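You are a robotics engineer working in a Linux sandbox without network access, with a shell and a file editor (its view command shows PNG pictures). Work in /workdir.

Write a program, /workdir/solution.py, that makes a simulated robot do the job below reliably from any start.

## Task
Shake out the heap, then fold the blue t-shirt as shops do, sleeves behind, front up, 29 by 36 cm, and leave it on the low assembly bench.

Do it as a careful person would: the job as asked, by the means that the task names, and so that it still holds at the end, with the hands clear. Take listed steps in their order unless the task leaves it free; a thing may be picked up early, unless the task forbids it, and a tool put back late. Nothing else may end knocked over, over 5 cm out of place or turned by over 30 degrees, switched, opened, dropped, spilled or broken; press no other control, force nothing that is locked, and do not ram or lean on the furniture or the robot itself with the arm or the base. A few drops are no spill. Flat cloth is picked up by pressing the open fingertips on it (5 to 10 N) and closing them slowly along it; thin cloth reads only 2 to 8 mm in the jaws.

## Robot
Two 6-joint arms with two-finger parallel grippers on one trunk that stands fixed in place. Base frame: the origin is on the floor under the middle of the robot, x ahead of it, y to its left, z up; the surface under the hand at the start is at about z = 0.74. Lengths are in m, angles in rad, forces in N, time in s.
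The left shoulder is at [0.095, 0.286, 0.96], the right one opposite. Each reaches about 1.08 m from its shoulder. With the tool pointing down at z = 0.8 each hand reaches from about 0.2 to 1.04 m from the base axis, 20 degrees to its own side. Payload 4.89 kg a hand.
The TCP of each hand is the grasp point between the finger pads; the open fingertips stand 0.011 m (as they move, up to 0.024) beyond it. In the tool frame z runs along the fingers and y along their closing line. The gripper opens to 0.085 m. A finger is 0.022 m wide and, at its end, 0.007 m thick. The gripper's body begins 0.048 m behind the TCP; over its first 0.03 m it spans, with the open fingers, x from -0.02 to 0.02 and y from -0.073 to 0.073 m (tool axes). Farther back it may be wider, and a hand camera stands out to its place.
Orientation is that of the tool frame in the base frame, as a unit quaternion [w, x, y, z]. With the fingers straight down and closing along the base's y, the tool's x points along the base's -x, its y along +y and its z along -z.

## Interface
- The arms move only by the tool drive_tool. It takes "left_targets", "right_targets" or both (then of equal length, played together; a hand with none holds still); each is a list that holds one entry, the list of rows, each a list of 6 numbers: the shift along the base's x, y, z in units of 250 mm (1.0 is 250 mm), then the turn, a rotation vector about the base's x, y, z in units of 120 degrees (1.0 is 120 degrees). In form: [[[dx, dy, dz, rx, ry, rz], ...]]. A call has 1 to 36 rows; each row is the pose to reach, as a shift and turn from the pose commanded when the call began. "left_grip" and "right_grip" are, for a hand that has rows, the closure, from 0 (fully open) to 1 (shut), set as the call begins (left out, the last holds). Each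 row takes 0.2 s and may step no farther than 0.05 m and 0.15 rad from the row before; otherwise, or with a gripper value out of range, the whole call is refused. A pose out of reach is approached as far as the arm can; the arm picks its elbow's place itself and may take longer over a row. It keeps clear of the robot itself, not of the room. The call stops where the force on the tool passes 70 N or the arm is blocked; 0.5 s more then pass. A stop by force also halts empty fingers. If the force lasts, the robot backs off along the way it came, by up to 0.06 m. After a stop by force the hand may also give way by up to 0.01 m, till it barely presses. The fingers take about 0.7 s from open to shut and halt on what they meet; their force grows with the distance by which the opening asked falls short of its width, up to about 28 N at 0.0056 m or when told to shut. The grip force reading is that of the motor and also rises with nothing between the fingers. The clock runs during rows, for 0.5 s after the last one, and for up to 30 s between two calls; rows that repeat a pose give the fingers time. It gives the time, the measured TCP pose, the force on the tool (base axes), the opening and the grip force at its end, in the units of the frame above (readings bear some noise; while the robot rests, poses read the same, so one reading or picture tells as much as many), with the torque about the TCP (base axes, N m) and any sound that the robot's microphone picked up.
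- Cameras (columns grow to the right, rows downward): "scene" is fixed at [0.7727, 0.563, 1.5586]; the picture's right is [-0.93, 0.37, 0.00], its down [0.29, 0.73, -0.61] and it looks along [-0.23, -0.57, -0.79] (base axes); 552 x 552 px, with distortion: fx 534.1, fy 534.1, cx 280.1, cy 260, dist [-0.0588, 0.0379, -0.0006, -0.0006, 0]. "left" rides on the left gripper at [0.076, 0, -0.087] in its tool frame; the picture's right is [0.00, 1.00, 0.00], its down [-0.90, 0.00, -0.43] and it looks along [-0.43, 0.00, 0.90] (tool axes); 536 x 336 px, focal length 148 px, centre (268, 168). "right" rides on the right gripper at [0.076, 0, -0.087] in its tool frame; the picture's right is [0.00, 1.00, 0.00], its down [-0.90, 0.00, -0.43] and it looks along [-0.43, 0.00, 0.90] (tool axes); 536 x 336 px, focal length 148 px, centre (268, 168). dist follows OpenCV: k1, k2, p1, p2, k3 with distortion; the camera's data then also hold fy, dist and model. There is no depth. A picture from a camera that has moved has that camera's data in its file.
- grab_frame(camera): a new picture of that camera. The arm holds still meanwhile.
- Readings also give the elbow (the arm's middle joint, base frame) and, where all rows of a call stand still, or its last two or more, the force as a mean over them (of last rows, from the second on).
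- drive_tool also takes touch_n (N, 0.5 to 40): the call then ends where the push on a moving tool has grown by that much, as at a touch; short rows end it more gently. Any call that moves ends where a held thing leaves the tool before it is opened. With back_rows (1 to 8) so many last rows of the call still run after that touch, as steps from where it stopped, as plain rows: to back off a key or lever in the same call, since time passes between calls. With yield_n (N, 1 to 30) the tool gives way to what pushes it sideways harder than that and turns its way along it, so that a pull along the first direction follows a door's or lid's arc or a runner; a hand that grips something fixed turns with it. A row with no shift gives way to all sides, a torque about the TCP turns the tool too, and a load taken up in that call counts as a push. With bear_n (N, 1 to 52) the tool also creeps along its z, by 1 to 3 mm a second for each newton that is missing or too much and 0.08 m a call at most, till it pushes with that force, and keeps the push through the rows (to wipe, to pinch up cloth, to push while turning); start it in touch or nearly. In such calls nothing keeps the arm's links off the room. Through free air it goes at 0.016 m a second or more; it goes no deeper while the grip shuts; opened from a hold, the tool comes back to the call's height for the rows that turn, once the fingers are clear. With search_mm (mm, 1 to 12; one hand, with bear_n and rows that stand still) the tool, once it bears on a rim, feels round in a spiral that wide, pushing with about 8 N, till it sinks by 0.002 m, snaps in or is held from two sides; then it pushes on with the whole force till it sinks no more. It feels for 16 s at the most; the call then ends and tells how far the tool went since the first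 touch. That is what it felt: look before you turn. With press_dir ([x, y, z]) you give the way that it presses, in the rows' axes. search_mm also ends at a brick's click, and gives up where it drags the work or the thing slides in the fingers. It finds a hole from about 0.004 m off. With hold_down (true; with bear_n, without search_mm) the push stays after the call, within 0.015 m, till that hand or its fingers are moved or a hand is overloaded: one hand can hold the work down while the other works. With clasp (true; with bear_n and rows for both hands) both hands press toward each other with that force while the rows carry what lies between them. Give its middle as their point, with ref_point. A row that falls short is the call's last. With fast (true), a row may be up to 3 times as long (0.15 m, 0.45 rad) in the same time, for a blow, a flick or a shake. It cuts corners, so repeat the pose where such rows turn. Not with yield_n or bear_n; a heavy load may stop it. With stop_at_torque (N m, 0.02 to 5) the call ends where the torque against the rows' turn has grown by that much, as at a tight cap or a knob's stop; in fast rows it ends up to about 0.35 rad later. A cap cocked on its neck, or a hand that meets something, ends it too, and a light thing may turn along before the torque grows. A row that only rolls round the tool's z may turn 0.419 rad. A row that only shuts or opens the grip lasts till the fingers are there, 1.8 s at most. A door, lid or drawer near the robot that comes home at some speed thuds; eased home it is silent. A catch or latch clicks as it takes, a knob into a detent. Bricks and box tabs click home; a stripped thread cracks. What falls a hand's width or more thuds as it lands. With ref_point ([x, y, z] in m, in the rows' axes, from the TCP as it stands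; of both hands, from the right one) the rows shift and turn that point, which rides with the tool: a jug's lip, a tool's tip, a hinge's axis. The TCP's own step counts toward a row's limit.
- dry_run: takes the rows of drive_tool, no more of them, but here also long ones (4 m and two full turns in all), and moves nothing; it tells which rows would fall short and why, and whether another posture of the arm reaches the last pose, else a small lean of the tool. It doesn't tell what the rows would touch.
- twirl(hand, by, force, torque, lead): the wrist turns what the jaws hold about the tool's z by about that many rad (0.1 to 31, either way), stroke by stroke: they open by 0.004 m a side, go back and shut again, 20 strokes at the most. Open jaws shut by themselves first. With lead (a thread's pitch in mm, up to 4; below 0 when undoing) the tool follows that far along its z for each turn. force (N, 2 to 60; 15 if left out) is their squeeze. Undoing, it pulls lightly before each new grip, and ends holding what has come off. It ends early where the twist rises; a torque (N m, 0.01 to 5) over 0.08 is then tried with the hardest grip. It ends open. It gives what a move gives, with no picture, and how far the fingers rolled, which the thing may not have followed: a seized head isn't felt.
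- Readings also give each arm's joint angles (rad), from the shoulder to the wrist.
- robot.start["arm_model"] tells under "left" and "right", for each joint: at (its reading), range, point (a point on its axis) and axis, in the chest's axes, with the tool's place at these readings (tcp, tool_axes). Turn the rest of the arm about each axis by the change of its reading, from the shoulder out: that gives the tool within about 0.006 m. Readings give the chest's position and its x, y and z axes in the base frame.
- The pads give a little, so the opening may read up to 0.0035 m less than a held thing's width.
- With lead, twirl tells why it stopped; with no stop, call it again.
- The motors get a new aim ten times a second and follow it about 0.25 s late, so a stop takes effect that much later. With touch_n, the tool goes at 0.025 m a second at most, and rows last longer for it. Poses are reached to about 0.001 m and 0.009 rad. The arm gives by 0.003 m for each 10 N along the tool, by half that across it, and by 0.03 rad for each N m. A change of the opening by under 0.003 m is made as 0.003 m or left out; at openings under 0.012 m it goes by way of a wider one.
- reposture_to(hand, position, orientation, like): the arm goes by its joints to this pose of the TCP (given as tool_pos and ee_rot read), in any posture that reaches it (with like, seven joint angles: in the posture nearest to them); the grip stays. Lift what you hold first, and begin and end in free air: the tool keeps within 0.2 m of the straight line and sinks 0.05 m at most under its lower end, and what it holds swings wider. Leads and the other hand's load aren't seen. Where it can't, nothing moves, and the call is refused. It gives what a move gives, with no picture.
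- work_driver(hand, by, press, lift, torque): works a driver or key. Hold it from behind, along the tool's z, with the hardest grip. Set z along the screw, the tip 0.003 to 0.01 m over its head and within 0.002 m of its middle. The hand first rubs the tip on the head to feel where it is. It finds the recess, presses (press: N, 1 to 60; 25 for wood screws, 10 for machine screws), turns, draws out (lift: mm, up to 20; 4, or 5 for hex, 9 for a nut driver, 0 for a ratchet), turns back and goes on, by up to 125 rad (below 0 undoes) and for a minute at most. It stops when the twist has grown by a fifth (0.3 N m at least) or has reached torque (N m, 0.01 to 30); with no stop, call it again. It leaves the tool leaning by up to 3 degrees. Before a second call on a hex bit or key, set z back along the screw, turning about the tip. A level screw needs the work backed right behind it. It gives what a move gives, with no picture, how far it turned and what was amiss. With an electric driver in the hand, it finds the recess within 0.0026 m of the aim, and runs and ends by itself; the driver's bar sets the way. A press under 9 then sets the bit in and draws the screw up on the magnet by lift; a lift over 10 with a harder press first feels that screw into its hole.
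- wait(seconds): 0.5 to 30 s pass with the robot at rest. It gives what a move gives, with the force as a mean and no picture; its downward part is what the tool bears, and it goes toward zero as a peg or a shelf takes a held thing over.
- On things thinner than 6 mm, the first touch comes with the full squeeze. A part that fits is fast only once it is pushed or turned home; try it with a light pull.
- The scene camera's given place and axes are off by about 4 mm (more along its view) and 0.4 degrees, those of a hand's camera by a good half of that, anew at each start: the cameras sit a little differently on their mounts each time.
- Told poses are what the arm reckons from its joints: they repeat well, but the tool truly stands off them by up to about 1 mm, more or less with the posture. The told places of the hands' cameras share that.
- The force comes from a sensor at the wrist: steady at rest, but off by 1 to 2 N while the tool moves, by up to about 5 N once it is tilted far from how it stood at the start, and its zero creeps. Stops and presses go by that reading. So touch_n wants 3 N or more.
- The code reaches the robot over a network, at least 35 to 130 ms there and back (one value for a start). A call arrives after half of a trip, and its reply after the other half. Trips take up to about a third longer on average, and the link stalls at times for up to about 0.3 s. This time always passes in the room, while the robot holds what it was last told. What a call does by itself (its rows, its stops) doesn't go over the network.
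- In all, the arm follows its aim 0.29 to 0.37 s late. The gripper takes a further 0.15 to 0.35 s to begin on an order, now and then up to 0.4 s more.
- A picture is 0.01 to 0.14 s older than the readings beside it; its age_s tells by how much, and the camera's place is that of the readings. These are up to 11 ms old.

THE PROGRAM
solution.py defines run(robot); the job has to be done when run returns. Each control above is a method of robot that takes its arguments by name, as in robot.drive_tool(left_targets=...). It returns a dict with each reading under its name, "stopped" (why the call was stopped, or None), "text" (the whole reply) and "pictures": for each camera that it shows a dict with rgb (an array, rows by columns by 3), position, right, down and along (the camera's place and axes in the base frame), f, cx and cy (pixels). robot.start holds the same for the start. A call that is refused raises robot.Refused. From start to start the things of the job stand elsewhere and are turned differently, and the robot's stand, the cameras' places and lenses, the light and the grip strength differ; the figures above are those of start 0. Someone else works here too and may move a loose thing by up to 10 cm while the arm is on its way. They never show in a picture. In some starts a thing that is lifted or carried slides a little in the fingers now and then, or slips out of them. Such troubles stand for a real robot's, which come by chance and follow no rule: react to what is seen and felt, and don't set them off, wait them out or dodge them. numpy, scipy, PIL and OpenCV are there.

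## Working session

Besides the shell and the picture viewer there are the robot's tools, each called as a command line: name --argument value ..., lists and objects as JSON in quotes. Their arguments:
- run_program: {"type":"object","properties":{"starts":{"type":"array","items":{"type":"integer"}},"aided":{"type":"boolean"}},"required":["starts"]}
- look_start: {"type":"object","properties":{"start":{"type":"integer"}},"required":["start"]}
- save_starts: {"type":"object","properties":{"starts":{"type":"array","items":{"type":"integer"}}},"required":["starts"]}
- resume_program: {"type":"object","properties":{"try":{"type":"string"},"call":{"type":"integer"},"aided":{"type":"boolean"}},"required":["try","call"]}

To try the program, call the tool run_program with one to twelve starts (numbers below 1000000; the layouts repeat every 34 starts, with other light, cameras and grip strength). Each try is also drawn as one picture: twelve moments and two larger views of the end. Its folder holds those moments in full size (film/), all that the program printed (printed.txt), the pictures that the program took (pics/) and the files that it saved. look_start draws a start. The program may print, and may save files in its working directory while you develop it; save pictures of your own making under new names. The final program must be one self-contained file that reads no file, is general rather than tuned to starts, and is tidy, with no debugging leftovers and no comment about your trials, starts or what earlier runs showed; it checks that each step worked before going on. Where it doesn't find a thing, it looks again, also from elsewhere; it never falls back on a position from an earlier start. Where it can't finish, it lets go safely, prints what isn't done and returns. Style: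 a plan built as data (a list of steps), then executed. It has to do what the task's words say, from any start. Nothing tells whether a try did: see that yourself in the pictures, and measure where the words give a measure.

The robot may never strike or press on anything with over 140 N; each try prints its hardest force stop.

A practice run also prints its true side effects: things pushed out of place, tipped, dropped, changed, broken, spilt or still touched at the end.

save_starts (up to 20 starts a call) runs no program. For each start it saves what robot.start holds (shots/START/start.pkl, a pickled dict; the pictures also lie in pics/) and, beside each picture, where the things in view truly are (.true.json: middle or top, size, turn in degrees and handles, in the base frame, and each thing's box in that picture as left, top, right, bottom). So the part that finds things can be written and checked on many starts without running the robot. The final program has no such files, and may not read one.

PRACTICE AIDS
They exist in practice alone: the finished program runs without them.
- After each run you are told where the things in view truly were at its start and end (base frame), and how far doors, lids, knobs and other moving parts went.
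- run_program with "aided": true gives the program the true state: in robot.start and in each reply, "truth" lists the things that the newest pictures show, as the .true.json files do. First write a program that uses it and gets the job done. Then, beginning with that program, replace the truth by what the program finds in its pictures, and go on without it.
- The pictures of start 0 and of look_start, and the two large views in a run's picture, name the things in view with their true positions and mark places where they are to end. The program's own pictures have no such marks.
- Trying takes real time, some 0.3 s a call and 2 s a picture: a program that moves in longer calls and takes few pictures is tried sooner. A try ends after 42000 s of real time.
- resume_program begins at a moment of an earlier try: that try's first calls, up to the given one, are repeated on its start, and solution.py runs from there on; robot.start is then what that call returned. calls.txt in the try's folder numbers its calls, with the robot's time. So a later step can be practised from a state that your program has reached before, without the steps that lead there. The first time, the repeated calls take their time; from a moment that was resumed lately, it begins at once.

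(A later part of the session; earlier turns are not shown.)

View /workdir/v/a.png

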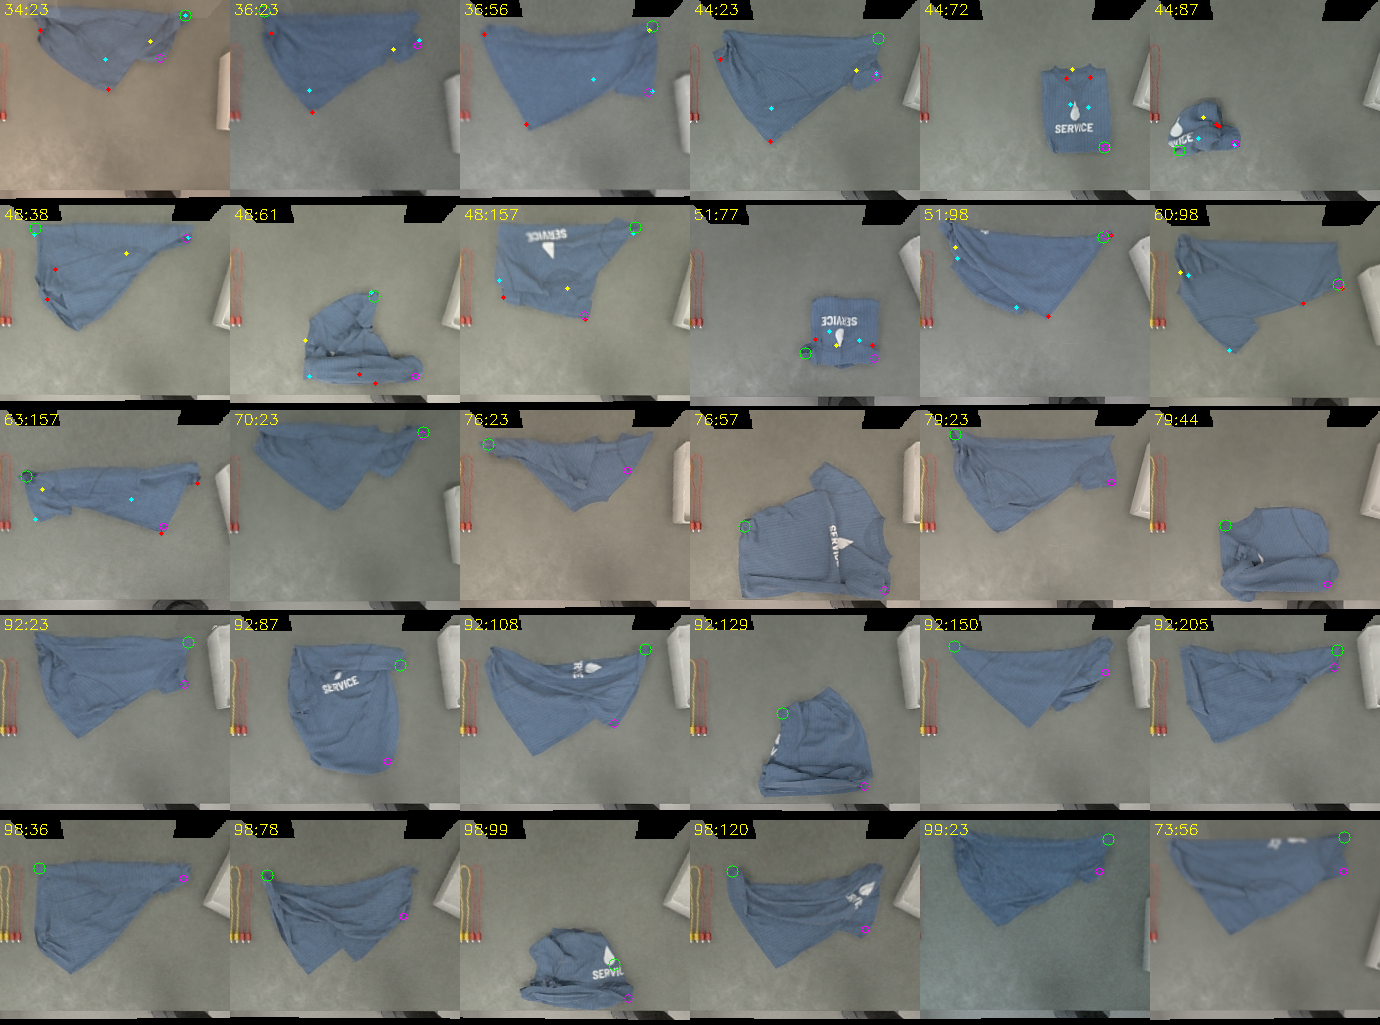

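```bash
cd /workdir; ls; wc -l src/*.py; cat build.sh; cat src/a_head.py
```

```text
build.sh
dev
keep
keep.sh
pics
runs
shots
sim
solution.py
src
src_011
src_012A
src_012B
src_016
src_017
src_old
start0
v
   43 src/a_head.py
  118 src/b_kin.py
  120 src/c_motion.py
  182 src/d_view.py
  167 src/e_work.py
  288 src/f_plan.py
  918 total
cd /workdir; cat src/*.py dev/var.py > /tmp/lib.py; cat src/*.py dev/var.py dev/proxy.py > solution.py; python3 -c "import solution"
"""Shake out a heaped t-shirt and fold it as shops do: sleeves behind, front up."""
from collections import Counter
from dataclasses import dataclass
from typing import Callable

import cv2
import numpy as np
from scipy import ndimage
from scipy.spatial import cKDTree
from scipy.spatial.transform import Rotation

HANDS = ("left", "right")
BENCH_Z, BENCH_DEPTH, TOTE_HEIGHT = 0.74, 0.8, 0.075
UP = np.array([0.0, 0.0, 1.0])


class Setback(Exception):
    """A step did not have the result that the next one needs."""


# ---------------------------------------------------------------- plane geometry

def unit(v):
    return np.asarray(v, float) / max(np.linalg.norm(v), 1e-9)


def heading(v):
    return float(np.arctan2(v[1], v[0]))


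def toward(angle):
    return np.array([np.cos(angle), np.sin(angle)])


def wrap(angle, period=2 * np.pi):
    return (angle + period / 2) % period - period / 2


def above(xy, height):
    """The point at a height over the bench top."""
    return np.array([xy[0], xy[1], BENCH_Z + height])
```

```bash
cd /workdir; cat src/b_kin.py src/c_motion.py
```

```text
# ---------------------------------------------------------------- arm geometry

SIDE = {"left": 1.0, "right": -1.0}
ARM_BASE = {hand: np.array([0.06, 0.42 * SIDE[hand], 0.96]) for hand in HANDS}
UPPER_ARM, FOREARM, WRIST_OFFSET, WRIST_LINK, TOOL_LENGTH = 0.425, 0.3922, 0.1335, 0.0999, 0.2422
ARM_RADII = np.repeat([0.068, 0.092, 0.057, 0.101, 0.068, 0.05, 0.042, 0.054], [1, 1, 6, 1, 2, 5, 4, 2])
WRIST_SPHERES = slice(14, 17)
ARM_CLEARANCES = (0.07, 0.05, 0.03)
MAX_TWIST, LOW_REACH, FULL_REACH = 2.0, 0.985, 1.03
GRIPPER_SPHERES = np.array([(0.076, 0, -0.1, 0.028), (0, 0.055, -0.065, 0.02), (0, -0.055, -0.065, 0.02),
                            (0, 0, -0.11, 0.04), (0, 0, -0.17, 0.045), (0, 0, -0.24, 0.06)])
FINGERS_DOWN = Rotation.from_matrix(np.diag([-1.0, 1.0, -1.0]))
LEANS = np.array([(a, b, 0.0) for a in range(-18, 19) for b in range(-18, 19) if np.hypot(a, b) <= 18]) * 0.08


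def tool_turn(yaw=0.0, lean=0.0):
    """Fingers down and closing across the direction yaw, their tips swung toward it by lean."""
    return Rotation.from_euler("ZY", np.stack(np.broadcast_arrays(yaw, np.negative(lean)), -1)) * FINGERS_DOWN


def yaw_of(turn):
    return heading(turn.apply([0.0, 1.0, 0.0])) - np.pi / 2


def outward(hand, position):
    return heading(position[:2] - ARM_BASE[hand][:2])


def reach_ahead(y, height=0.0):
    """The largest x at which the right hand can hold cloth at a height over the bench."""
    base = ARM_BASE["right"]
    radius_squared = min((LOW_REACH - 0.02) ** 2, FULL_REACH ** 2 - (BENCH_Z + height - base[2]) ** 2)
    return base[0] + np.sqrt(max(radius_squared - (y - base[1]) ** 2, 0.1))


def postures(hand, position, turns):
    """For each turn of the tool at a position: whether it is reached with ease, and spheres that cover the arm."""
    def dot(a, b):
        return np.sum(a * b, axis=-1, keepdims=True)

    mirror = np.array([1.0, SIDE[hand], 1.0])
    axes = turns.as_matrix().reshape(-1, 3, 3)
    tool_x, tool_z = axes[:, :, 0] * mirror, axes[:, :, 2] * mirror
    tcp = (position - ARM_BASE[hand]) * mirror
    wrist = tcp - TOOL_LENGTH * tool_z
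    radius = np.hypot(wrist[:, :1], wrist[:, 1:2])
    pan = np.arctan2(wrist[:, 1:2], wrist[:, :1]) + np.arcsin(np.minimum(WRIST_OFFSET / radius, 1.0))
    ahead = np.hstack([np.cos(pan), np.sin(pan), 0 * pan])
    aside = np.cross(UP, ahead)
    link = dot(tool_z, ahead) * UP - tool_z[:, 2:] * ahead
    link /= np.sqrt(dot(link, link)) + 1e-9
    offset = WRIST_OFFSET * aside
    forearm_end = wrist - WRIST_LINK * link + offset
    span = np.sqrt(dot(forearm_end, forearm_end))
    roll = np.arctan2(dot(link, np.cross(tool_x, tool_z)), -dot(link, tool_x))
    bend = np.arccos(np.clip((UPPER_ARM ** 2 + span ** 2 - FOREARM ** 2) / (2 * UPPER_ARM * span), -1, 1))
    slope = np.arctan2(forearm_end[:, 2:], dot(forearm_end, ahead)) + bend
    elbow = UPPER_ARM * (np.cos(slope) * ahead + np.sin(slope) * UP)
    reached = ((radius > 0.27) & (wrist[:, :1] > 0.19) & (np.abs(dot(tool_z, aside)) < 0.92)
               & (span > 0.19) & (span < 0.803) & (np.abs(roll) < 2.9))
    spheres = ([-0.3 * offset, -1.15 * offset] + [part * elbow - offset for part in np.linspace(0.15, 0.9, 6)]
               + [elbow - part * offset for part in (1.15, 0.55)]
               + [elbow + part * (forearm_end - elbow) for part in np.linspace(0, 1, 5)]
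               + [forearm_end - offset / 2, forearm_end - offset - 0.02 * link]
               + [wrist + along * tool_z for along in (-0.025, 0.03, 0.08, 0.13, 0.18)])
    return reached[:, 0], np.stack(spheres, axis=1) * mirror + ARM_BASE[hand]


def cheapest_turns(options, clearance):
    """Of each hand's (position, turns, costs), the pair that is reached and keeps the arms apart, or None."""
    usable = []
    for hand in HANDS:
        position, turns, costs = options[hand]
        reached, spheres = postures(hand, position, turns)
        order = np.argsort(costs)
        order = order[reached[order] | (len(costs) == 1)]
        usable.append((order, costs[order], spheres[order]))
    (left, left_costs, left_spheres), (right, right_costs, right_spheres) = usable
    limits = (ARM_RADII[:, None] + ARM_RADII + clearance) ** 2
    best, least = None, np.inf
    for index, cost, spheres in zip(left, left_costs, left_spheres):
        others = right_spheres[:np.searchsorted(right_costs, least - cost)]
        if not len(others):
            break
        gaps = np.sum(others ** 2, axis=2, keepdims=True) + np.sum(spheres ** 2, axis=1) - 2 * others @ spheres.T
        clear = np.flatnonzero(np.all(gaps > limits, axis=(1, 2)))
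        if len(clear):
            best, least = (index, right[clear[0]]), cost + right_costs[clear[0]]
    return best and {hand: options[hand][1][index] for hand, index in zip(HANDS, best)}


def crowding(hand, position, turns, right_bound):
    """For each turn, how deep the gripper, its camera or the wrist come into the bench or a tote beyond right_bound."""
    gripper = position + GRIPPER_SPHERES[:, :3] @ turns.as_matrix().transpose(0, 2, 1)
    centres = np.concatenate([gripper, postures(hand, position, turns)[1][:, WRIST_SPHERES]], axis=1)
    radii = np.r_[GRIPPER_SPHERES[:, 3], ARM_RADII[WRIST_SPHERES] + 0.015]
    over_bench = centres[..., 2] - radii - BENCH_Z
    off_tote = np.maximum(over_bench - TOTE_HEIGHT, centres[..., 1] - radii - right_bound)
    return np.maximum(0.01 - np.minimum(over_bench, off_tote), 0).max(axis=1)


def fixed_option(position, turn):
    return position, Rotation.concatenate([turn]), np.zeros(1)


def lean_options(position, turn):
    return position, Rotation.from_rotvec(LEANS) * turn, np.sum(LEANS ** 2, axis=1)


def pinch_options(hand, xy, closing):
    """Turns that put both fingertips on the bench at xy, the cheapest upright and closing along a direction."""
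    off, lean = (grid.ravel() for grid in np.meshgrid(np.arange(24) * np.pi / 12, np.arange(-8, 8) * 0.1))
    yaw = closing + np.pi / 2 + off
    twist = np.abs(wrap(yaw - outward(hand, xy)))
    costs = 0.25 * wrap(off, np.pi) ** 2 + lean ** 2 + 0.012 * twist ** 2
    return above(xy, 0.02), tool_turn(yaw, lean)[twist < MAX_TWIST], costs[twist < MAX_TWIST]


# ---------------------------------------------------------------- moving the hands

ROW_TIME, ROW_SHIFT, ROW_TURN, MAX_ROWS = 0.2, 0.25, np.radians(120), 36
PLAIN_ROW, FAST_ROW = (0.049, 0.14), (0.148, 0.43)
FULL_OPENING, EMPTY_OPENING = 0.085, 0.0012


@dataclass
class Waypoint:
    position: np.ndarray
    turn: Rotation
    speed: float = 0.45


class Arms:
    """Both arms, driven through waypoints in the base frame."""

    def __init__(self, robot):
        self.robot = robot
        self.readings = robot.start
        self.right_bound = -np.inf

    def position(self, hand):
        return np.array(self.readings[hand + "_tool_pos"], float)

    def turn(self, hand):
        return Rotation.from_quat(np.roll(self.readings[hand + "_ee_rot"], -1))

    def poses(self, hands):
        return {hand: (self.position(hand), self.turn(hand)) for hand in hands}

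    def distance_to(self, poses):
        return max(np.linalg.norm(self.position(hand) - position) for hand, (position, _) in poses.items())

    def holds(self, hand):
        return EMPTY_OPENING < self.readings[hand + "_gripper_width"] < 0.03

    def picture(self, camera):
        return self.robot.grab_frame(camera=camera)["pictures"][camera]

    def drive(self, rows, openings=None, **options):
        """One call of drive_tool; gives the reason if it stopped early."""
        for hand in rows:
            options[hand + "_targets"] = [np.asarray(rows[hand], float).tolist()]
        for hand, opening in (openings or {}).items():
            options[hand + "_grip"] = 1.0 - opening / FULL_OPENING
        try:
            self.readings = self.robot.drive_tool(**options)
        except self.robot.Refused as refusal:
            raise Setback(f"a move was refused: {refusal}") from refusal
        return self.readings["stopped"]

    def stay(self, hands, rows, opening=None, **options):
        openings = None if opening is None else dict.fromkeys(hands, opening)
        return self.drive({hand: np.zeros((rows, 6)) for hand in hands}, openings, **options)

    def choose(self, options):
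        """The cheapest turns for the hands that have options, while any other hand stays where it is."""
        options = {hand: (position, turns, costs + 40 * crowding(hand, position, turns, self.right_bound))
                   for hand, (position, turns, costs) in options.items()}
        options = {hand: options.get(hand) or fixed_option(self.position(hand), self.turn(hand)) for hand in HANDS}
        return next(filter(None, (cheapest_turns(options, clearance) for clearance in ARM_CLEARANCES)), None)

    def leaned(self, poses):
        """The poses, with the tools leaning as far as reach and the room between the arms demand."""
        turns = self.choose({hand: lean_options(*pose) for hand, pose in poses.items()})
        return {hand: (position, turns[hand] if turns else turn) for hand, (position, turn) in poses.items()}

    def poses_along(self, routes, limits):
        """Row by row, the poses of the hands on routes of equally many waypoints."""
        poses = [self.poses(routes)]
        for leg in zip(*routes.values()):
            goal = {hand: (w.position, w.turn) for hand, w in zip(routes, leg)}
            step = min(w.speed for w in leg) * ROW_TIME
            for pose in between(poses[-1], self.leaned(goal), step, 0.8 * limits[1]):
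                poses += between(poses[-1], self.leaned(pose), *limits)
        return poses

    def follow(self, routes, openings=None, touch=None):
        """Move the hands together through their waypoints, or with touch until they meet that force."""
        options, limits = ({"touch_n": touch}, PLAIN_ROW) if touch else ({"fast": True}, FAST_ROW)
        poses, shortfalls = self.poses_along(routes, limits), 0
        while len(poses) > 1:
            rows = rows_of_call(poses)
            count = min(map(len, rows.values()))
            stopped = self.drive(rows, openings, **options)
            if stopped and touch:
                return
            if stopped or shortfalls > 3:
                raise Setback(stopped or "a hand does not get to its place")
            if self.distance_to(poses[count]) > 0.015:
                shortfalls += 1
                count = min(np.argmin([self.distance_to(pose) for pose in poses[:count + 1]]) + 2, len(poses) - 1)
                here = self.poses(routes)
                poses[count:count + 1] = [here] + between(here, poses[count], *limits)
            poses, openings = poses[count:], None


def rows_of_call(poses):
    """As many of the poses after the first as one call takes, as rows of drive_tool."""
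    rows = {hand: [] for hand in poses[0]}
    for pose in poses[1:MAX_ROWS + 1]:
        for hand, (position, turn) in poses[0].items():
            rows[hand].append(np.r_[(pose[hand][0] - position) / ROW_SHIFT,
                                    (pose[hand][1] * turn.inv()).as_rotvec() / ROW_TURN])
        if any(np.linalg.norm(rows[hand][-1][3:]) > 1.2 for hand in rows):
            break
    return rows


def between(start, goal, step, turn_step):
    """Evenly spaced poses of the hands after start, up to and with goal."""
    shifts = {hand: goal[hand][0] - start[hand][0] for hand in goal}
    turns = {hand: (goal[hand][1] * start[hand][1].inv()).as_rotvec() for hand in goal}
    count = int(np.ceil(max(max(np.linalg.norm(shifts[hand]) / step, np.linalg.norm(turns[hand]) / turn_step, 1)
                            for hand in goal)))
    return [{hand: (start[hand][0] + part * shifts[hand], Rotation.from_rotvec(part * turns[hand]) * start[hand][1])
             for hand in goal} for part in np.arange(1, count + 1) / count]
```

```bash
cd /workdir; cat src/d_view.py
```

```text
# ---------------------------------------------------------------- seeing the bench

CELL = 0.004
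GRID = np.stack(np.meshgrid(np.arange(0.1, 1.25, CELL), np.arange(-0.6, 1.3, CELL), indexing="ij"), axis=-1)
OWN_FINGERS = np.array([(20, 336), (114, 229), (170, 222), (201, 183), (227, 183), (220, 232), (212, 252), (323, 252),
                        (315, 232), (309, 183), (335, 183), (365, 222), (421, 229), (516, 336)], np.int32)
SHOULDER_LINE = np.array([(0, 0), (0.04, -0.003), (0.062, -0.012), (0.075, -0.022), (0.09, -0.008), (0.2, 0.036)])


def onto_bench(pictures, height=0.005):
    """Hand camera pictures as one view of GRID from above: its colours, and where it has any."""
    colours, seen = np.zeros(GRID.shape[:2] + (3,), np.float32), np.zeros(GRID.shape[:2], bool)
    for picture in pictures:
        rays = np.dstack([GRID, np.full(seen.shape, BENCH_Z + height)]) - picture["position"]
        depth = np.maximum(rays @ picture["along"], 1e-3)
        column, row = ((picture[centre] - 0.5 + picture["f"] * (rays @ picture[axis]) / depth).astype(np.float32)
                       for centre, axis in (("cx", "right"), ("cy", "down")))
        free = cv2.fillPoly(np.ones(picture["rgb"].shape[:2], np.float32), [OWN_FINGERS], 0)
        fresh = (cv2.remap(free, column, row, cv2.INTER_LINEAR) > 0.99) & ~seen
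        colours[fresh] = cv2.remap(picture["rgb"].astype(np.float32), column, row, cv2.INTER_LINEAR)[fresh]
        seen |= fresh
    return colours, seen


def within(x_range, y_range):
    return np.all((GRID > [x_range[0], y_range[0]]) & (GRID < [x_range[1], y_range[1]]), axis=-1)


def largest(mask, counted=True):
    """The connected part of a mask that has the most counted cells."""
    labels, _ = ndimage.label(mask)
    sizes = np.bincount(labels[mask & counted], minlength=1)
    return mask & (labels == np.argmax(sizes))


@dataclass
class Lane:
    """The free stretch of the bench: the x of its near edge and the y of the nearest things to the right and left."""
    near: float
    right: float
    left: float

    def at(self, ahead, aside):
        """The place so far from the near edge and from the right bound."""
        return np.array([self.near + ahead, self.right + aside])

    def contains(self, xy, margin):
        x, y = np.moveaxis(xy, -1, 0)
        return ((x > self.near + 0.01) & (x < self.near + BENCH_DEPTH - 0.08)
                & (y > self.right + margin) & (y < self.left - margin))


class View:
    """What hand camera pictures show on the bench: the cloth, its white print and the free lane."""

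    def __init__(self, pictures):
        self.camera = pictures[0]["position"]
        colours, self.seen = onto_bench(pictures)
        red, green, blue = np.moveaxis(np.log(cv2.GaussianBlur(colours, (0, 0), 0.7) + 6), -1, 0)
        middle = self.seen & within((0.36, 0.95), (-0.1, 0.8))
        if not middle.any():
            raise Setback("the bench is not in view")
        plain = middle & (blue - red < np.percentile((blue - red)[middle], 15) + 0.15)
        self.blueness, self.greenness, self.brightness = (
            channel - np.median(channel[plain]) for channel in (blue - red, green - (red + blue) / 2, green))
        bluish = ndimage.binary_opening(self.seen & (self.blueness > 0.22), np.ones((3, 3)))
        pale = self.seen & (self.brightness > 0.25)
        cloth = largest(bluish, middle)
        self.cloth = ndimage.binary_fill_holes(cloth | (pale & ndimage.binary_closing(cloth, np.ones((17, 17)))))
        white = self.cloth & pale
        white &= largest(ndimage.binary_dilation(white, iterations=6), white)
        self.print_area = white.sum() * CELL ** 2
        self.print = GRID[white].mean(axis=0) if self.print_area > 0.00015 else None
        self.cells = GRID[self.cloth]
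        self.area = len(self.cells) * CELL ** 2
        self.outline = GRID[self.cloth & ~ndimage.binary_erosion(self.cloth)]
        self.tree = cKDTree(self.cells)

    def shows_all_cloth(self):
        return self.area > 0.02 and self.seen[ndimage.binary_dilation(self.cloth, iterations=2)].all()

    def pointedness(self, points, radius):
        """The share of a disc round each point that is free of cloth: 0.5 at an edge, 0.75 at a square corner."""
        return 1 - self.tree.query_ball_point(points, radius, return_length=True) * CELL ** 2 / (np.pi * radius ** 2)

    def corner(self, direction, points=None):
        """The pointed place of the outline that lies farthest in a direction."""
        points = self.outline if points is None else points
        return points[np.argmax(points @ unit(direction) + 0.08 * self.pointedness(points, 0.04))]

    def nearest_in_reach(self, hand, place):
        beyond = np.maximum(np.linalg.norm(self.outline - ARM_BASE[hand][:2], axis=1) - LOW_REACH, 0)
        return self.outline[np.argmin(np.linalg.norm(self.outline - place, axis=1) + 10 * beyond)]

    def inside(self, tip, depth=0.022):
        """The place on the cloth a little way in from a tip."""
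        return tip + depth * unit(self.cells[self.tree.query_ball_point(tip, 0.05)].mean(axis=0) - tip)

    def depths(self):
        """For each cell of GRID, how far it lies inside the cloth; below zero outside."""
        steps = ndimage.distance_transform_edt(self.cloth) - ndimage.distance_transform_edt(~self.cloth)
        return CELL * ndimage.gaussian_filter(steps - 0.5 * np.sign(steps), 0.7)

    def lobes(self):
        """The places with room for a pinch, and how far each stands out from the broad part of the cloth."""
        depths = self.depths()
        places, broad = (GRID[depths > min(depth, 0.8 * depths.max())] for depth in (0.017, 0.035))
        return places, cKDTree(broad).query(places)[0]

    def collar(self, headings, half_width):
        """Where the outline best matches collar and shoulders, the body lying in one of the headings from the neck.

        Gives the mean misfit, the middle of the neck and that heading.
        """
        distances = -self.depths()

        def outside(points):
            return ndimage.map_coordinates(distances, np.moveaxis((points - GRID[0, 0]) / CELL, -1, 0), order=1)

        us = np.arange(-half_width, half_width + 0.005, 0.01)
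        vs = np.interp(np.abs(us), *SHOULDER_LINE.T)
        matches = [(np.inf, self.outline[0], 0.0)]
        for angle in headings:
            necks = self.outline[outside(self.outline + 0.03 * toward(angle)) < -0.012]
            gaps = outside(necks[:, None] + np.outer(us, toward(angle + np.pi / 2)) + np.outer(vs, toward(angle)))
            gaps -= np.clip(gaps.mean(axis=1, keepdims=True), -0.006, 0.006)
            matches += [(misfit, neck, angle) for misfit, neck in zip(np.sqrt(np.mean(gaps ** 2, axis=1)), necks)]
        return min(matches, key=lambda match: match[0])

    def near_edge(self):
        """The x of the last straight line across the view before the plain bench top begins."""
        bare = (ndimage.binary_erosion(self.seen, iterations=3) & within((0.15, 0.48), (-0.1, 0.8))
                & ~ndimage.binary_dilation(self.cloth, iterations=8))
        steps = sum(np.abs(ndimage.uniform_filter1d(np.roll(channel, -2, 0) - np.roll(channel, 2, 0), 15, axis=1))
                    for channel in (self.brightness, self.blueness))
        share = np.sum((steps > 0.05) & bare, axis=1) / np.maximum(np.sum(bare, axis=1), 60)
        return max(GRID[share >= 0.6, 0, 0], default=None)

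    def lane(self, near):
        """White things are taken to be as high as a tote, and so to stand nearer to the camera than they seem."""
        others = (ndimage.binary_erosion(self.seen & ~self.cloth, iterations=5)
                  & within((near + 0.03, near + BENCH_DEPTH - 0.06), (-1, 2)))
        coloured = others & ((np.abs(self.blueness) > 0.2) | (np.abs(self.greenness) > 0.1))
        darkest = ndimage.minimum_filter(np.where(others, self.brightness, np.inf), 13)
        brightest = ndimage.maximum_filter(np.where(others, self.brightness, -np.inf), 13)
        white = (others & (self.brightness > np.maximum(np.maximum(darkest + 0.3, brightest - 0.12), 0.3))
                 & ~ndimage.binary_dilation(coloured, iterations=8))
        ys, middle = GRID[0, :, 1], self.camera[1]
        nearer = 1 - TOTE_HEIGHT / (self.camera[2] - BENCH_Z)
        taken = np.r_[ys[coloured.sum(axis=0) >= 3], middle + nearer * (ys[white.sum(axis=0) >= 3] - middle)]
        return Lane(near, max(taken[taken < middle], default=middle - 0.5),
                    min(taken[taken > middle], default=middle + 0.5))


class Sheet:
    """The cloth measured from an origin: u runs to the left, v away from the robot or, with way -1, toward it."""

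    def __init__(self, view, origin, across=(0.0, 1.0), way=1):
        self.origin, self.across = np.asarray(origin), unit(across)
        self.along = way * np.array([self.across[1], -self.across[0]])
        self.u, self.v = self.local(view.cells).T
        self.length = self.v.max()

    def local(self, points):
        return (points - self.origin) @ np.array([self.across, self.along]).T

    def place(self, u, v):
        return self.origin + u * self.across + v * self.along

    def sides(self, vs):
        """At each v, the u of the right and the left edge."""
        return np.array([span(self.u[np.abs(self.v - v) < CELL]) for v in vs]).T

    def first_edge(self, us):
        """At each u, the v where the cloth begins."""
        return np.array([span(self.v[np.abs(self.u - u) < CELL])[0] for u in us])


def span(values):
    return (values.min() - CELL / 4, values.max() + CELL / 4) if len(values) else (np.nan, np.nan)
```

```bash
cd /workdir; cat src/e_work.py
```

```text
# ---------------------------------------------------------------- handling cloth

PINCH_OPENING, PINCH_FORCE, TAUT_FORCE = 0.05, 7.0, 3.5
ALONG, ACROSS = 0.0, np.pi / 2
LANE_MARGIN = 0.075
APPROACH_HEIGHTS = {"left": (0.26, 0.11, 0.04, 0.028), "right": (0.13, 0.05, 0.033, 0.028)}
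RETREAT_HEIGHTS = {"left": 0.2, "right": 0.13}
PARKED = Waypoint(above((0.42, -0.34), 0.36), tool_turn(0.55), 0.7)
VIEWPOINTS = ((0.58, 0.0, 0.0), (0.58, -0.13, 0.12), (0.56, 0.13, 0.12), (0.5, -0.3, -0.1), (0.5, 0.3, -0.1))


class Worker:
    """The moves that the steps of the plan are made of; each raises Setback if it goes wrong.

    way tells how the cloth was last laid down: 1 with the hands moving away from the robot, -1 toward it.
    """

    def __init__(self, robot):
        self.arms = Arms(robot)
        self.lane = None
        self.grips = {}
        self.way = 1

    def time(self):
        return self.arms.readings["time_s"]

    def look_from(self, x, y, lean):
        self.arms.follow({"left": [Waypoint(above((x, y), 0.62), tool_turn(0.0, lean), 0.7)], "right": [PARKED]},
                         dict.fromkeys(HANDS, FULL_OPENING))
        return self.arms.picture("left")

    def survey(self):
        """Look down on the bench, from more places if need be, until the whole shirt and its lane are seen."""
        near, middle = (self.lane.near, (self.lane.right + self.lane.left) / 2 - 0.03) if self.lane else (0.19, 0.35)
        pictures = []
        for x, aside, lean in VIEWPOINTS:
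            pictures.append(self.look_from(x, middle + aside, lean + 1.25 * (near - 0.245)))
            view = View(pictures)
            edge = self.lane.near if self.lane else view.near_edge()
            if edge and view.shows_all_cloth():
                break
        if not edge or view.area < 0.01:
            raise Setback("the shirt is not to be seen on the bench")
        self.lane = View(pictures[:1]).lane(edge)
        self.arms.right_bound = self.lane.right
        return view

    def pinch(self, spots, closing):
        """Press the open fingertips on the cloth and close them at an angle to the line between the spots, or to x."""
        if len(spots) == 2:
            closing += heading(spots["left"] - spots["right"])
        turns = self.arms.choose({hand: pinch_options(hand, spot, closing) for hand, spot in spots.items()})
        if not turns:
            raise Setback("the place to pinch is out of reach")
        self.arms.follow({hand: [Waypoint(above(spot, height), turns[hand], speed)
                                 for height, speed in zip(APPROACH_HEIGHTS[hand], (0.7, 0.5, 0.36, 0.1))]
                          for hand, spot in spots.items()}, dict.fromkeys(spots, PINCH_OPENING))
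        self.arms.stay(spots, 3, bear_n=PINCH_FORCE, press_dir=[0, 0, -1])
        self.arms.stay(spots, 1, 0.0, bear_n=PINCH_FORCE, press_dir=[0, 0, -1])
        self.grips.update({hand: turns[hand] for hand in spots})
        self.check_grips()

    def check_grips(self):
        for hand in self.grips:
            if not self.arms.holds(hand):
                raise Setback(f"the {hand} hand has no cloth")

    def carry(self, paths, touch=None):
        """Move the cloth along each hand's path of (xy, height, speed)."""
        self.arms.follow({hand: [Waypoint(above(xy, height), self.grips[hand], speed) for xy, height, speed in path]
                          for hand, path in paths.items()}, touch=touch)
        self.check_grips()

    def where(self, hand):
        position = self.arms.position(hand)
        return position[:2], position[2] - BENCH_Z

    def gap(self):
        return np.linalg.norm(self.arms.position("left") - self.arms.position("right"))

    def lift(self, places, height):
        """Raise the cloth off the bench and take it to places, the tools upright and turning with its edge."""
        swivel = 0.0
        if len(places) == 2:
            swivel = wrap(heading(places["left"] - places["right"])
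                          - heading(self.arms.position("left") - self.arms.position("right")))
        routes = {}
        for hand, place in places.items():
            xy, now = self.where(hand)
            twist = wrap(yaw_of(self.grips[hand]) - outward(hand, xy)) + swivel
            twist = np.clip(twist + outward(hand, xy) - outward(hand, place), -MAX_TWIST, MAX_TWIST)
            routes[hand] = [Waypoint(above(xy, max(now, RETREAT_HEIGHTS[hand])), self.grips[hand], 0.35)]
            self.grips[hand] = tool_turn(outward(hand, place) + twist)
            routes[hand].append(Waypoint(above(place, height), self.grips[hand], 0.5))
        self.arms.follow(routes)
        self.check_grips()

    def spread(self, middle, height, length):
        """Hang the cloth between the hands, across the lane, and stretch it."""
        gap = min(self.gap() - 0.01, length)
        x = min(middle[0], reach_ahead(middle[1] - gap / 2, height))
        self.lift({hand: np.array([x, middle[1] + SIDE[hand] * gap / 2]) for hand in HANDS}, height)
        self.stretch(length)

    def stretch(self, length):
        """Draw the hands apart until the cloth is taut or they are that far apart, then ease off."""
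        slack = length - self.gap()
        if slack < 0.02:
            return
        line = unit(self.where("left")[0] - self.where("right")[0])
        for shift, touch in ((slack / 2, TAUT_FORCE), (-0.006, None)):
            self.carry({hand: [(self.where(hand)[0] + SIDE[hand] * shift * line, self.where(hand)[1], 0.1)]
                        for hand in HANDS}, touch)

    def shake(self):
        self.arms.follow({hand: [Waypoint(position - dip * UP, turn, 0.74) for dip in (0.11, 0.11, 0, 0) * 2]
                          for hand, (position, turn) in self.arms.poses(self.grips).items()})
        self.check_grips()

    def lay(self, way, path):
        """Move both hands abreast along a path of (x, height, speed); on their way down they close in to the lane."""
        self.way = way
        held = {hand: self.where(hand)[0][1] for hand in HANDS}
        inner = {hand: np.clip(y, self.lane.right + LANE_MARGIN, self.lane.left - LANE_MARGIN) for hand, y in held.items()}
        paths = {hand: [] for hand in HANDS}
        for x, height, speed in path:
            ys = {hand: np.interp(height, (0.06, 0.45), (inner[hand], held[hand])) for hand in HANDS}
            for hand in HANDS:
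                paths[hand].append(((min(x, reach_ahead(ys["right"], height)), ys[hand]), height, speed))
        self.carry(paths)

    def release(self):
        hands, self.grips = list(self.grips), {}
        self.arms.stay(hands, 1, 0.04)
        self.arms.follow({hand: [Waypoint(above(self.where(hand)[0], RETREAT_HEIGHTS[hand]), self.arms.turn(hand), 0.3)]
                          for hand in hands})

    def pinch_trail_end(self, expected):
        """With the right hand, find and pinch the end of the cloth that trails from the left one."""
        for back in (0.14, 0.0):
            lookout = expected - [0.03, back]
            self.arms.follow({"right": [Waypoint(above(lookout, 0.28), tool_turn(1.2, 0.4), 0.7)]})
            view = View([self.arms.picture("right")])
            if view.area < 0.005:
                continue
            tip = view.corner([0, -1])
            if view.seen[np.linalg.norm(GRID - tip, axis=-1) < 0.03].all() and self.lane.contains(tip, 0.03):
                spot = view.inside(tip, 0.018)
                return self.pinch({"right": spot}, heading(spot - tip) + ACROSS)
        raise Setback("the end of the trail is not in view")

    def let_go(self):
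        """Put down in the lane whatever is still held, and open the hands."""
        for hand in [hand for hand in self.grips if not self.arms.holds(hand)]:
            xy, height = self.where(hand)
            away = [Waypoint(above(xy, max(height, 0.2)), self.arms.turn(hand), 0.3)] + [PARKED] * (hand == "right")
            self.grips.pop(hand)
            self.arms.follow({hand: away}, {hand: PINCH_OPENING})
        if self.grips:
            low, high = self.lane.at(0.12, 0.12), (self.lane.near + 0.65, self.lane.left - 0.15)
            places = {hand: np.clip(self.where(hand)[0], low, high) for hand in self.grips}
            try:
                self.carry({hand: [(xy, self.where(hand)[1], 0.4), (xy, 0.08, 0.4)] for hand, xy in places.items()})
            finally:
                self.release()
```

```bash
cd /workdir; cat src/f_plan.py
```

```text
# ---------------------------------------------------------------- the steps

PACKET_WIDTH, PACKET_LENGTH, TOLERANCE = 0.29, 0.36, 0.03
HEM_WIDTH, SHOULDER_HOLD, PRINT_AREA = 0.47, 0.2, 0.0075
FOLD_BULGES = {"right": 0.02, "left": 0.027}
NEAREST_HOLD = 0.35
TIME_LIMIT = 560.0


def lay_away(lane, length, drop):
    """Spread and shake the cloth, which hangs by drop, then lay it down with its lower end toward the robot."""
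    middle = min((lane.right + lane.left) / 2, lane.right + LANE_MARGIN + length / 2)
    end = min(lane.near + 0.66, reach_ahead(lane.right + LANE_MARGIN))
    landing = max(end - drop + 0.06, lane.near + 0.1)
    path = [(landing, drop, 0.35), (end, drop + landing - end, 0.35), (end, 0.05, 0.3)]
    return [(Worker.spread, (max(landing - 0.15, 0.29), middle), drop + 0.11, length), (Worker.shake,),
            (Worker.lay, 1, path), (Worker.release,)]


def lay_smooth(lane, way, length, drop):
    """Spread and shake the cloth, then lay it down either way, dragging its lower end a little to smooth it."""
    y, height = lane.right + 0.33, drop + 0.05
    if way > 0:
        start = max(lane.near + 0.02, 0.33, lane.right + 0.21)
        end = min(lane.near + 0.66, reach_ahead(y - 0.22), start + drop)
    else:
        start = min(lane.near + 0.54, reach_ahead(y - length / 2 + 0.03, height), reach_ahead(y - 0.21) + 0.03)
        end = max(lane.near + 0.07, 0.31, start - drop)
    path = [(start + way * 0.02, drop + 0.02, 0.3), (start + way * 0.22, drop - 0.14, 0.3),
            (end, drop + 0.07 - abs(end - start), 0.35), (end, 0.05, 0.3)]
    return [(Worker.spread, (start, y), height, length), (Worker.shake,), (Worker.lay, way, path), (Worker.release,)]


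def spots_at(tips, view):
    return {hand: view.inside(view.nearest_in_reach(hand, tip), 0.026) for hand, tip in zip(HANDS, tips)}


def shake_by(tip, view, lane):
    """Hang the shirt by a tip and shake it, take its lowest corner as well, and lay it out between the two."""
    spot = view.inside(tip, 0.018)
    start = np.array([lane.near + 0.2, min(max(lane.right - 0.06, 0.0), lane.left - 0.78)])
    trail = [(start + [0, aside], height, 0.4) for aside, height in ((0.1, 0.87), (0.56, 0.43), (0.66, 0.38))]
    return [(Worker.pinch, {"left": spot}, heading(spot - tip) + ACROSS), (Worker.lift, {"left": start}, 0.9),
            (Worker.shake,), (Worker.carry, {"left": trail}), (Worker.pinch_trail_end, start + [0, 0.25]),
            *lay_away(lane, 0.77, 0.48)]


def handy(points, lane):
    """Which of the points the left hand can pinch."""
    return lane.contains(points, 0.055) & (np.linalg.norm(points - ARM_BASE["left"][:2], axis=1) < LOW_REACH)


def shake_out(view, lane, _, attempt):
    """Shake the shirt by its longest narrow lobe, which is likely a sleeve; now and then by the next best."""
    places, lengths = view.lobes()
    tips = view.outline[handy(view.outline, lane)]
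    if not len(tips):
        return None
    scores = lengths - np.maximum(NEAREST_HOLD - places[:, 0], 0) - ~handy(places, lane)
    if attempt % 3 == 2:
        scores -= 0.5 * (np.linalg.norm(places - places[np.argmax(scores)], axis=1) < 0.12)
    tips = tips[np.argsort(np.linalg.norm(tips - places[np.argmax(scores)], axis=1))[:16]]
    return shake_by(tips[np.argmax(view.pointedness(tips, 0.06))], view, lane)


def shake_by_other_end(view, lane, *_):
    """If the shirt hung by its hem, its lowest end, now on the right, has a sleeve: shake it by that."""
    tips = view.outline[handy(view.outline, lane)]
    return len(tips) and shake_by(view.corner([-0.7, -1], tips), view, lane)


def sleeve_tips(view):
    """The left and right sleeve tip, if the collar shows on the near side; a poor match needs both to stand far out."""
    misfit, neck, angle = view.collar(np.arange(-1.4, 1.4, 0.06), 0.13)
    down, across = toward(angle), toward(angle + np.pi / 2)
    upper_part = view.outline[(view.outline - neck) @ down < 0.25]
    tips = [view.corner(SIDE[hand] * across - 0.5 * down, upper_part) for hand in HANDS]
    shorter = min(abs((tip - neck) @ across) for tip in tips)
    return shorter > 0.2 and misfit < (0.0056 if shorter > 0.28 else 0.004) and tips


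def spread_sleeves(view, lane, *_):
    """Hang the shirt by its sleeves, so that the hem falls straight, and lay it down the way that brings the front up."""
    tips = sleeve_tips(view)
    lay = lay_away(lane, 0.68, 0.55) if view.print is None else lay_smooth(lane, -1, 0.68, 0.53)
    return tips and [(Worker.pinch, spots_at(tips, view), ACROSS), *lay]


def hem_spots(view, way):
    """A place at each hem corner, if the end that landed first is straight, hem-wide and has parallel sides."""
    across = np.array([0.0, 1.0])
    for _ in range(2):
        left, right = (view.corner(SIDE[hand] * across + way * np.array([-across[1], across[0]])) for hand in HANDS)
        across = unit(left - right)
    sheet, width = Sheet(view, (left + right) / 2, across, way), np.linalg.norm(left - right)
    if across[1] < 0.9 or sheet.length < 0.28 or not -0.13 < width - HEM_WIDTH < 0.06:
        return None
    sags = sheet.first_edge(np.linspace(-0.4, 0.4, 9) * width)
    flare = np.ptp(sheet.sides(np.arange(0.05, min(0.26, sheet.length - 0.18), 0.02)), axis=0) - width
    found = np.all(np.abs(sags) < 0.04) and np.all((flare > -0.07) & (flare < 0.13))
    return found and {"left": view.inside(left, 0.028), "right": view.inside(right, 0.028)}


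def beyond_reach(spots):
    return np.linalg.norm(spots["right"] - ARM_BASE["right"][:2]) - LOW_REACH


def draw_hem(view, lane, way, _):
    """With the left hand, draw the hem's right corner to where the right hand reaches it."""
    spots = hem_spots(view, way)
    if not spots or beyond_reach(spots) <= 0:
        return None
    spot = spots["right"]
    goal = spot + (beyond_reach(spots) + 0.06) * unit(ARM_BASE["right"][:2] - spot)
    goal = np.maximum(goal, lane.at(0.08, 0.09))
    return [(Worker.pinch, {"left": spot}, heading(spots["left"] - spot)),
            (Worker.carry, {"left": [(spot, 0.05, 0.2), (goal, 0.05, 0.25), (goal, 0.034, 0.1)]}), (Worker.release,)]


def spread_shoulders(view, lane, way, _):
    """Hang the shirt by its hem, so that the collar falls open, and lay it down with the same side up."""
    spots = hem_spots(view, way)
    if not spots or beyond_reach(spots) > 0:
        return None
    return [(Worker.pinch, spots, ALONG), *lay_smooth(lane, -way, HEM_WIDTH + 0.03, 0.67)]


def shoulder_spots(view, way):
    """A place on each shoulder, if the end that landed first shows the collar in the middle and both shoulders flat."""
    misfit, neck, angle = view.collar(heading([way, 0]) + np.arange(-0.5, 0.5, 0.03), 0.13)
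    sheet = Sheet(view, neck, toward(angle + way * np.pi / 2), way)
    us = np.array([SHOULDER_HOLD, -SHOULDER_HOLD])
    vs = sheet.first_edge(us)
    found = misfit < 0.0045 and np.all((vs > 0.005) & (vs < 0.09)) and abs(np.mean(sheet.u)) < 0.04
    return found and {hand: sheet.place(u, v + 0.02) for hand, u, v in zip(HANDS, us, vs)}


def spread_body(view, lane, way, _):
    """With the back up or a shoulder tucked in, hang the shirt by its top corners and lay it out front up."""
    tips = [view.corner([-way, SIDE[hand]]) for hand in HANDS]
    if view.area < 0.11 or np.linalg.norm(tips[0] - tips[1]) < 0.3:
        return None
    return [(Worker.pinch, shoulder_spots(view, way) or spots_at(tips, view), ALONG),
            *lay_smooth(lane, way if view.print is None else -way, 0.56, 0.6)]


def fold_in_half(view, lane, way, _):
    """Hang the shirt by its shoulders, lay the hem half down on its front, and lay the chest back over it."""
    spots = view.print is not None and shoulder_spots(view, way)
    if not spots:
        return None
    y, chest = lane.right + 0.32, PACKET_LENGTH - 0.052
    landing = lane.near + 0.13 if way > 0 else min(lane.near + 0.45, reach_ahead(y - SHOULDER_HOLD, 0.69))
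    turn = landing + way * (0.66 - chest)
    path = [(landing, 0.66, 0.25), (turn, chest + 0.024, 0.3), (turn - way * 0.03, chest + 0.024, 0.1),
            (turn - way * (chest + 0.02), 0.04, 0.25), (turn - way * (chest + 0.03), 0.035, 0.1)]
    return [(Worker.pinch, spots, ALONG), (Worker.spread, (landing - way * 0.03, y), 0.69, 2 * SHOULDER_HOLD + 0.03),
            (Worker.lay, way, path), (Worker.release,)]


def folded_sheet(view):
    """The shirt measured from its cross fold, right below the print, if it lies folded in half with the front up."""
    if view.print_area < PRINT_AREA / 2:
        return None
    sheet = Sheet(view, view.print)
    way = 1 if sheet.length > -sheet.v.min() else -1
    sheet, us = Sheet(view, view.print, way=way), np.linspace(-0.08, 0.08, 9)
    for _ in range(2):
        vs = sheet.first_edge(us)
        if np.isnan(vs).any():
            return None
        slope, _ = np.polyfit(us, vs, 1)
        sheet = Sheet(view, view.print, sheet.across + slope * sheet.along, way)
    sheet = Sheet(view, sheet.place(0.0, np.mean(sheet.first_edge(us))), sheet.across, way)
    found = abs(sheet.length - PACKET_LENGTH) < 1.5 * TOLERANCE and np.ptp(vs) < 0.03 and sheet.across[1] > 0.9
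    return found and sheet


def fold_under(sheet, side, u, drag):
    """Lift the shirt by a lengthwise line, so that the part beyond it hangs, and lay the line down over that part."""
    spots = sorted((sheet.place(u, v) for v in (0.035, sheet.length - 0.09)), key=lambda spot: -spot[0])
    out = SIDE[side] * sheet.across
    path = ((-0.02, 0.08, 0.25), (drag - 0.18, 0.22, 0.25), (drag - 0.12, 0.1, 0.25), (drag - 0.055, 0.05, 0.2),
            (drag, 0.041, 0.15))
    return [(Worker.pinch, dict(zip(HANDS, spots)), ACROSS),
            (Worker.carry, {hand: [(spot + shift * out, height, speed) for shift, height, speed in path]
                            for hand, spot in zip(HANDS, spots)}), (Worker.release,)]


def fold_right(view, lane, *_):
    """Fold the right side and its sleeve under; while the left side lies open, a pull to the right smooths them."""
    sheet = folded_sheet(view)
    if not sheet or -sheet.u.min() < PACKET_WIDTH / 2 + TOLERANCE:
        return None
    u = FOLD_BULGES["right"] - PACKET_WIDTH / 2
    room = sheet.place(u, PACKET_LENGTH / 2)[1] - lane.right - 0.085
    return fold_under(sheet, "right", u, np.clip(room, 0.015, 0.12 if sheet.u.max() > 0.22 else 0.015))


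def fold_left(view, lane, *_):
    """Fold the left side and its sleeve under, at the packet's width from the right edge."""
    sheet = folded_sheet(view)
    if not sheet or -sheet.u.min() >= PACKET_WIDTH / 2 + TOLERANCE or np.ptp(sheet.u) < PACKET_WIDTH + TOLERANCE:
        return None
    right = np.mean(sheet.sides(np.arange(0.04, 0.28, 0.02))[0])
    return fold_under(sheet, "left", right + PACKET_WIDTH - FOLD_BULGES["left"], 0.033)


def packet_size(view):
    """The width and length of the folded shirt, or None if it is not a square packet with the print on top."""
    sheet = folded_sheet(view)
    if not sheet:
        return None
    width, length = np.ptp(sheet.u), np.ptp(sheet.v)
    neat = (abs(width - PACKET_WIDTH) < TOLERANCE and view.area > 0.8 * width * length
            and abs(sheet.u.min() + sheet.u.max()) < 0.08)
    return (width, length) if neat else None


@dataclass(frozen=True)
class Step:
    """build(view, lane, way, attempt) gives the step's moves if the shirt lies ready for it.

    It may come right after the steps in after, or after any if there are none, and so many times for each shaking out.
    """
    name: str
    build: Callable
    attempts: int
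    after: tuple = ()


LAID_OUT = (shake_out, shake_by_other_end, spread_sleeves, spread_body, draw_hem)
FOLDED = (fold_in_half, fold_right, fold_left)
PLAN = [
    Step("shake out the heap", shake_out, 12),
    Step("shake it out by its other end", shake_by_other_end, 1, (shake_out,)),
    Step("spread the sleeves", spread_sleeves, 3, LAID_OUT),
    Step("spread the body, front up", spread_body, 3, (spread_shoulders,)),
    Step("draw the hem within reach", draw_hem, 3, LAID_OUT),
    Step("spread the shoulders", spread_shoulders, 5, LAID_OUT),
    Step("fold the hem half behind", fold_in_half, 3, (spread_shoulders,)),
    Step("fold the right side behind", fold_right, 3, FOLDED),
    Step("fold the left side behind", fold_left, 3, FOLDED),
]


# ---------------------------------------------------------------- running the plan

def next_step(view, worker, last, attempts):
    """The latest step of the plan that may follow the last one and that the shirt lies ready for, with its moves."""
    for step in reversed(PLAN):
        due = attempts[step.build] < step.attempts and (last in step.after or not step.after)
        moves = due and step.build(view, worker.lane, worker.way, attempts[step.build])
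        if moves:
            return step, moves
    raise Setback("no step of the plan fits how the shirt lies")


def work(worker):
    """Look, do the next step and look again, until the shirt is folded; gives its size."""
    attempts, last = Counter(), None
    while True:
        view = worker.survey()
        size = last in FOLDED and packet_size(view)
        if size:
            return size
        if worker.time() > TIME_LIMIT:
            raise Setback("the time is up")
        step, moves = next_step(view, worker, last, attempts)
        if step.build is shake_out:
            attempts = Counter({shake_out: attempts[shake_out]})
        attempts[step.build] += 1
        print(f"{worker.time():.0f} s: {step.name}")
        try:
            for move, *arguments in moves:
                move(worker, *arguments)
            last = step.build
        except Setback as setback:
            print(f"  broken off: {setback}")
            worker.let_go()


def run(robot):
    try:
        width, length = work(Worker(robot))
        print(f"Done: the shirt lies folded, front up, {100 * width:.0f} by {100 * length:.0f} cm.")
    except Setback as setback:
        print(f"Not done: the shirt is not folded, as {setback}.")
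```

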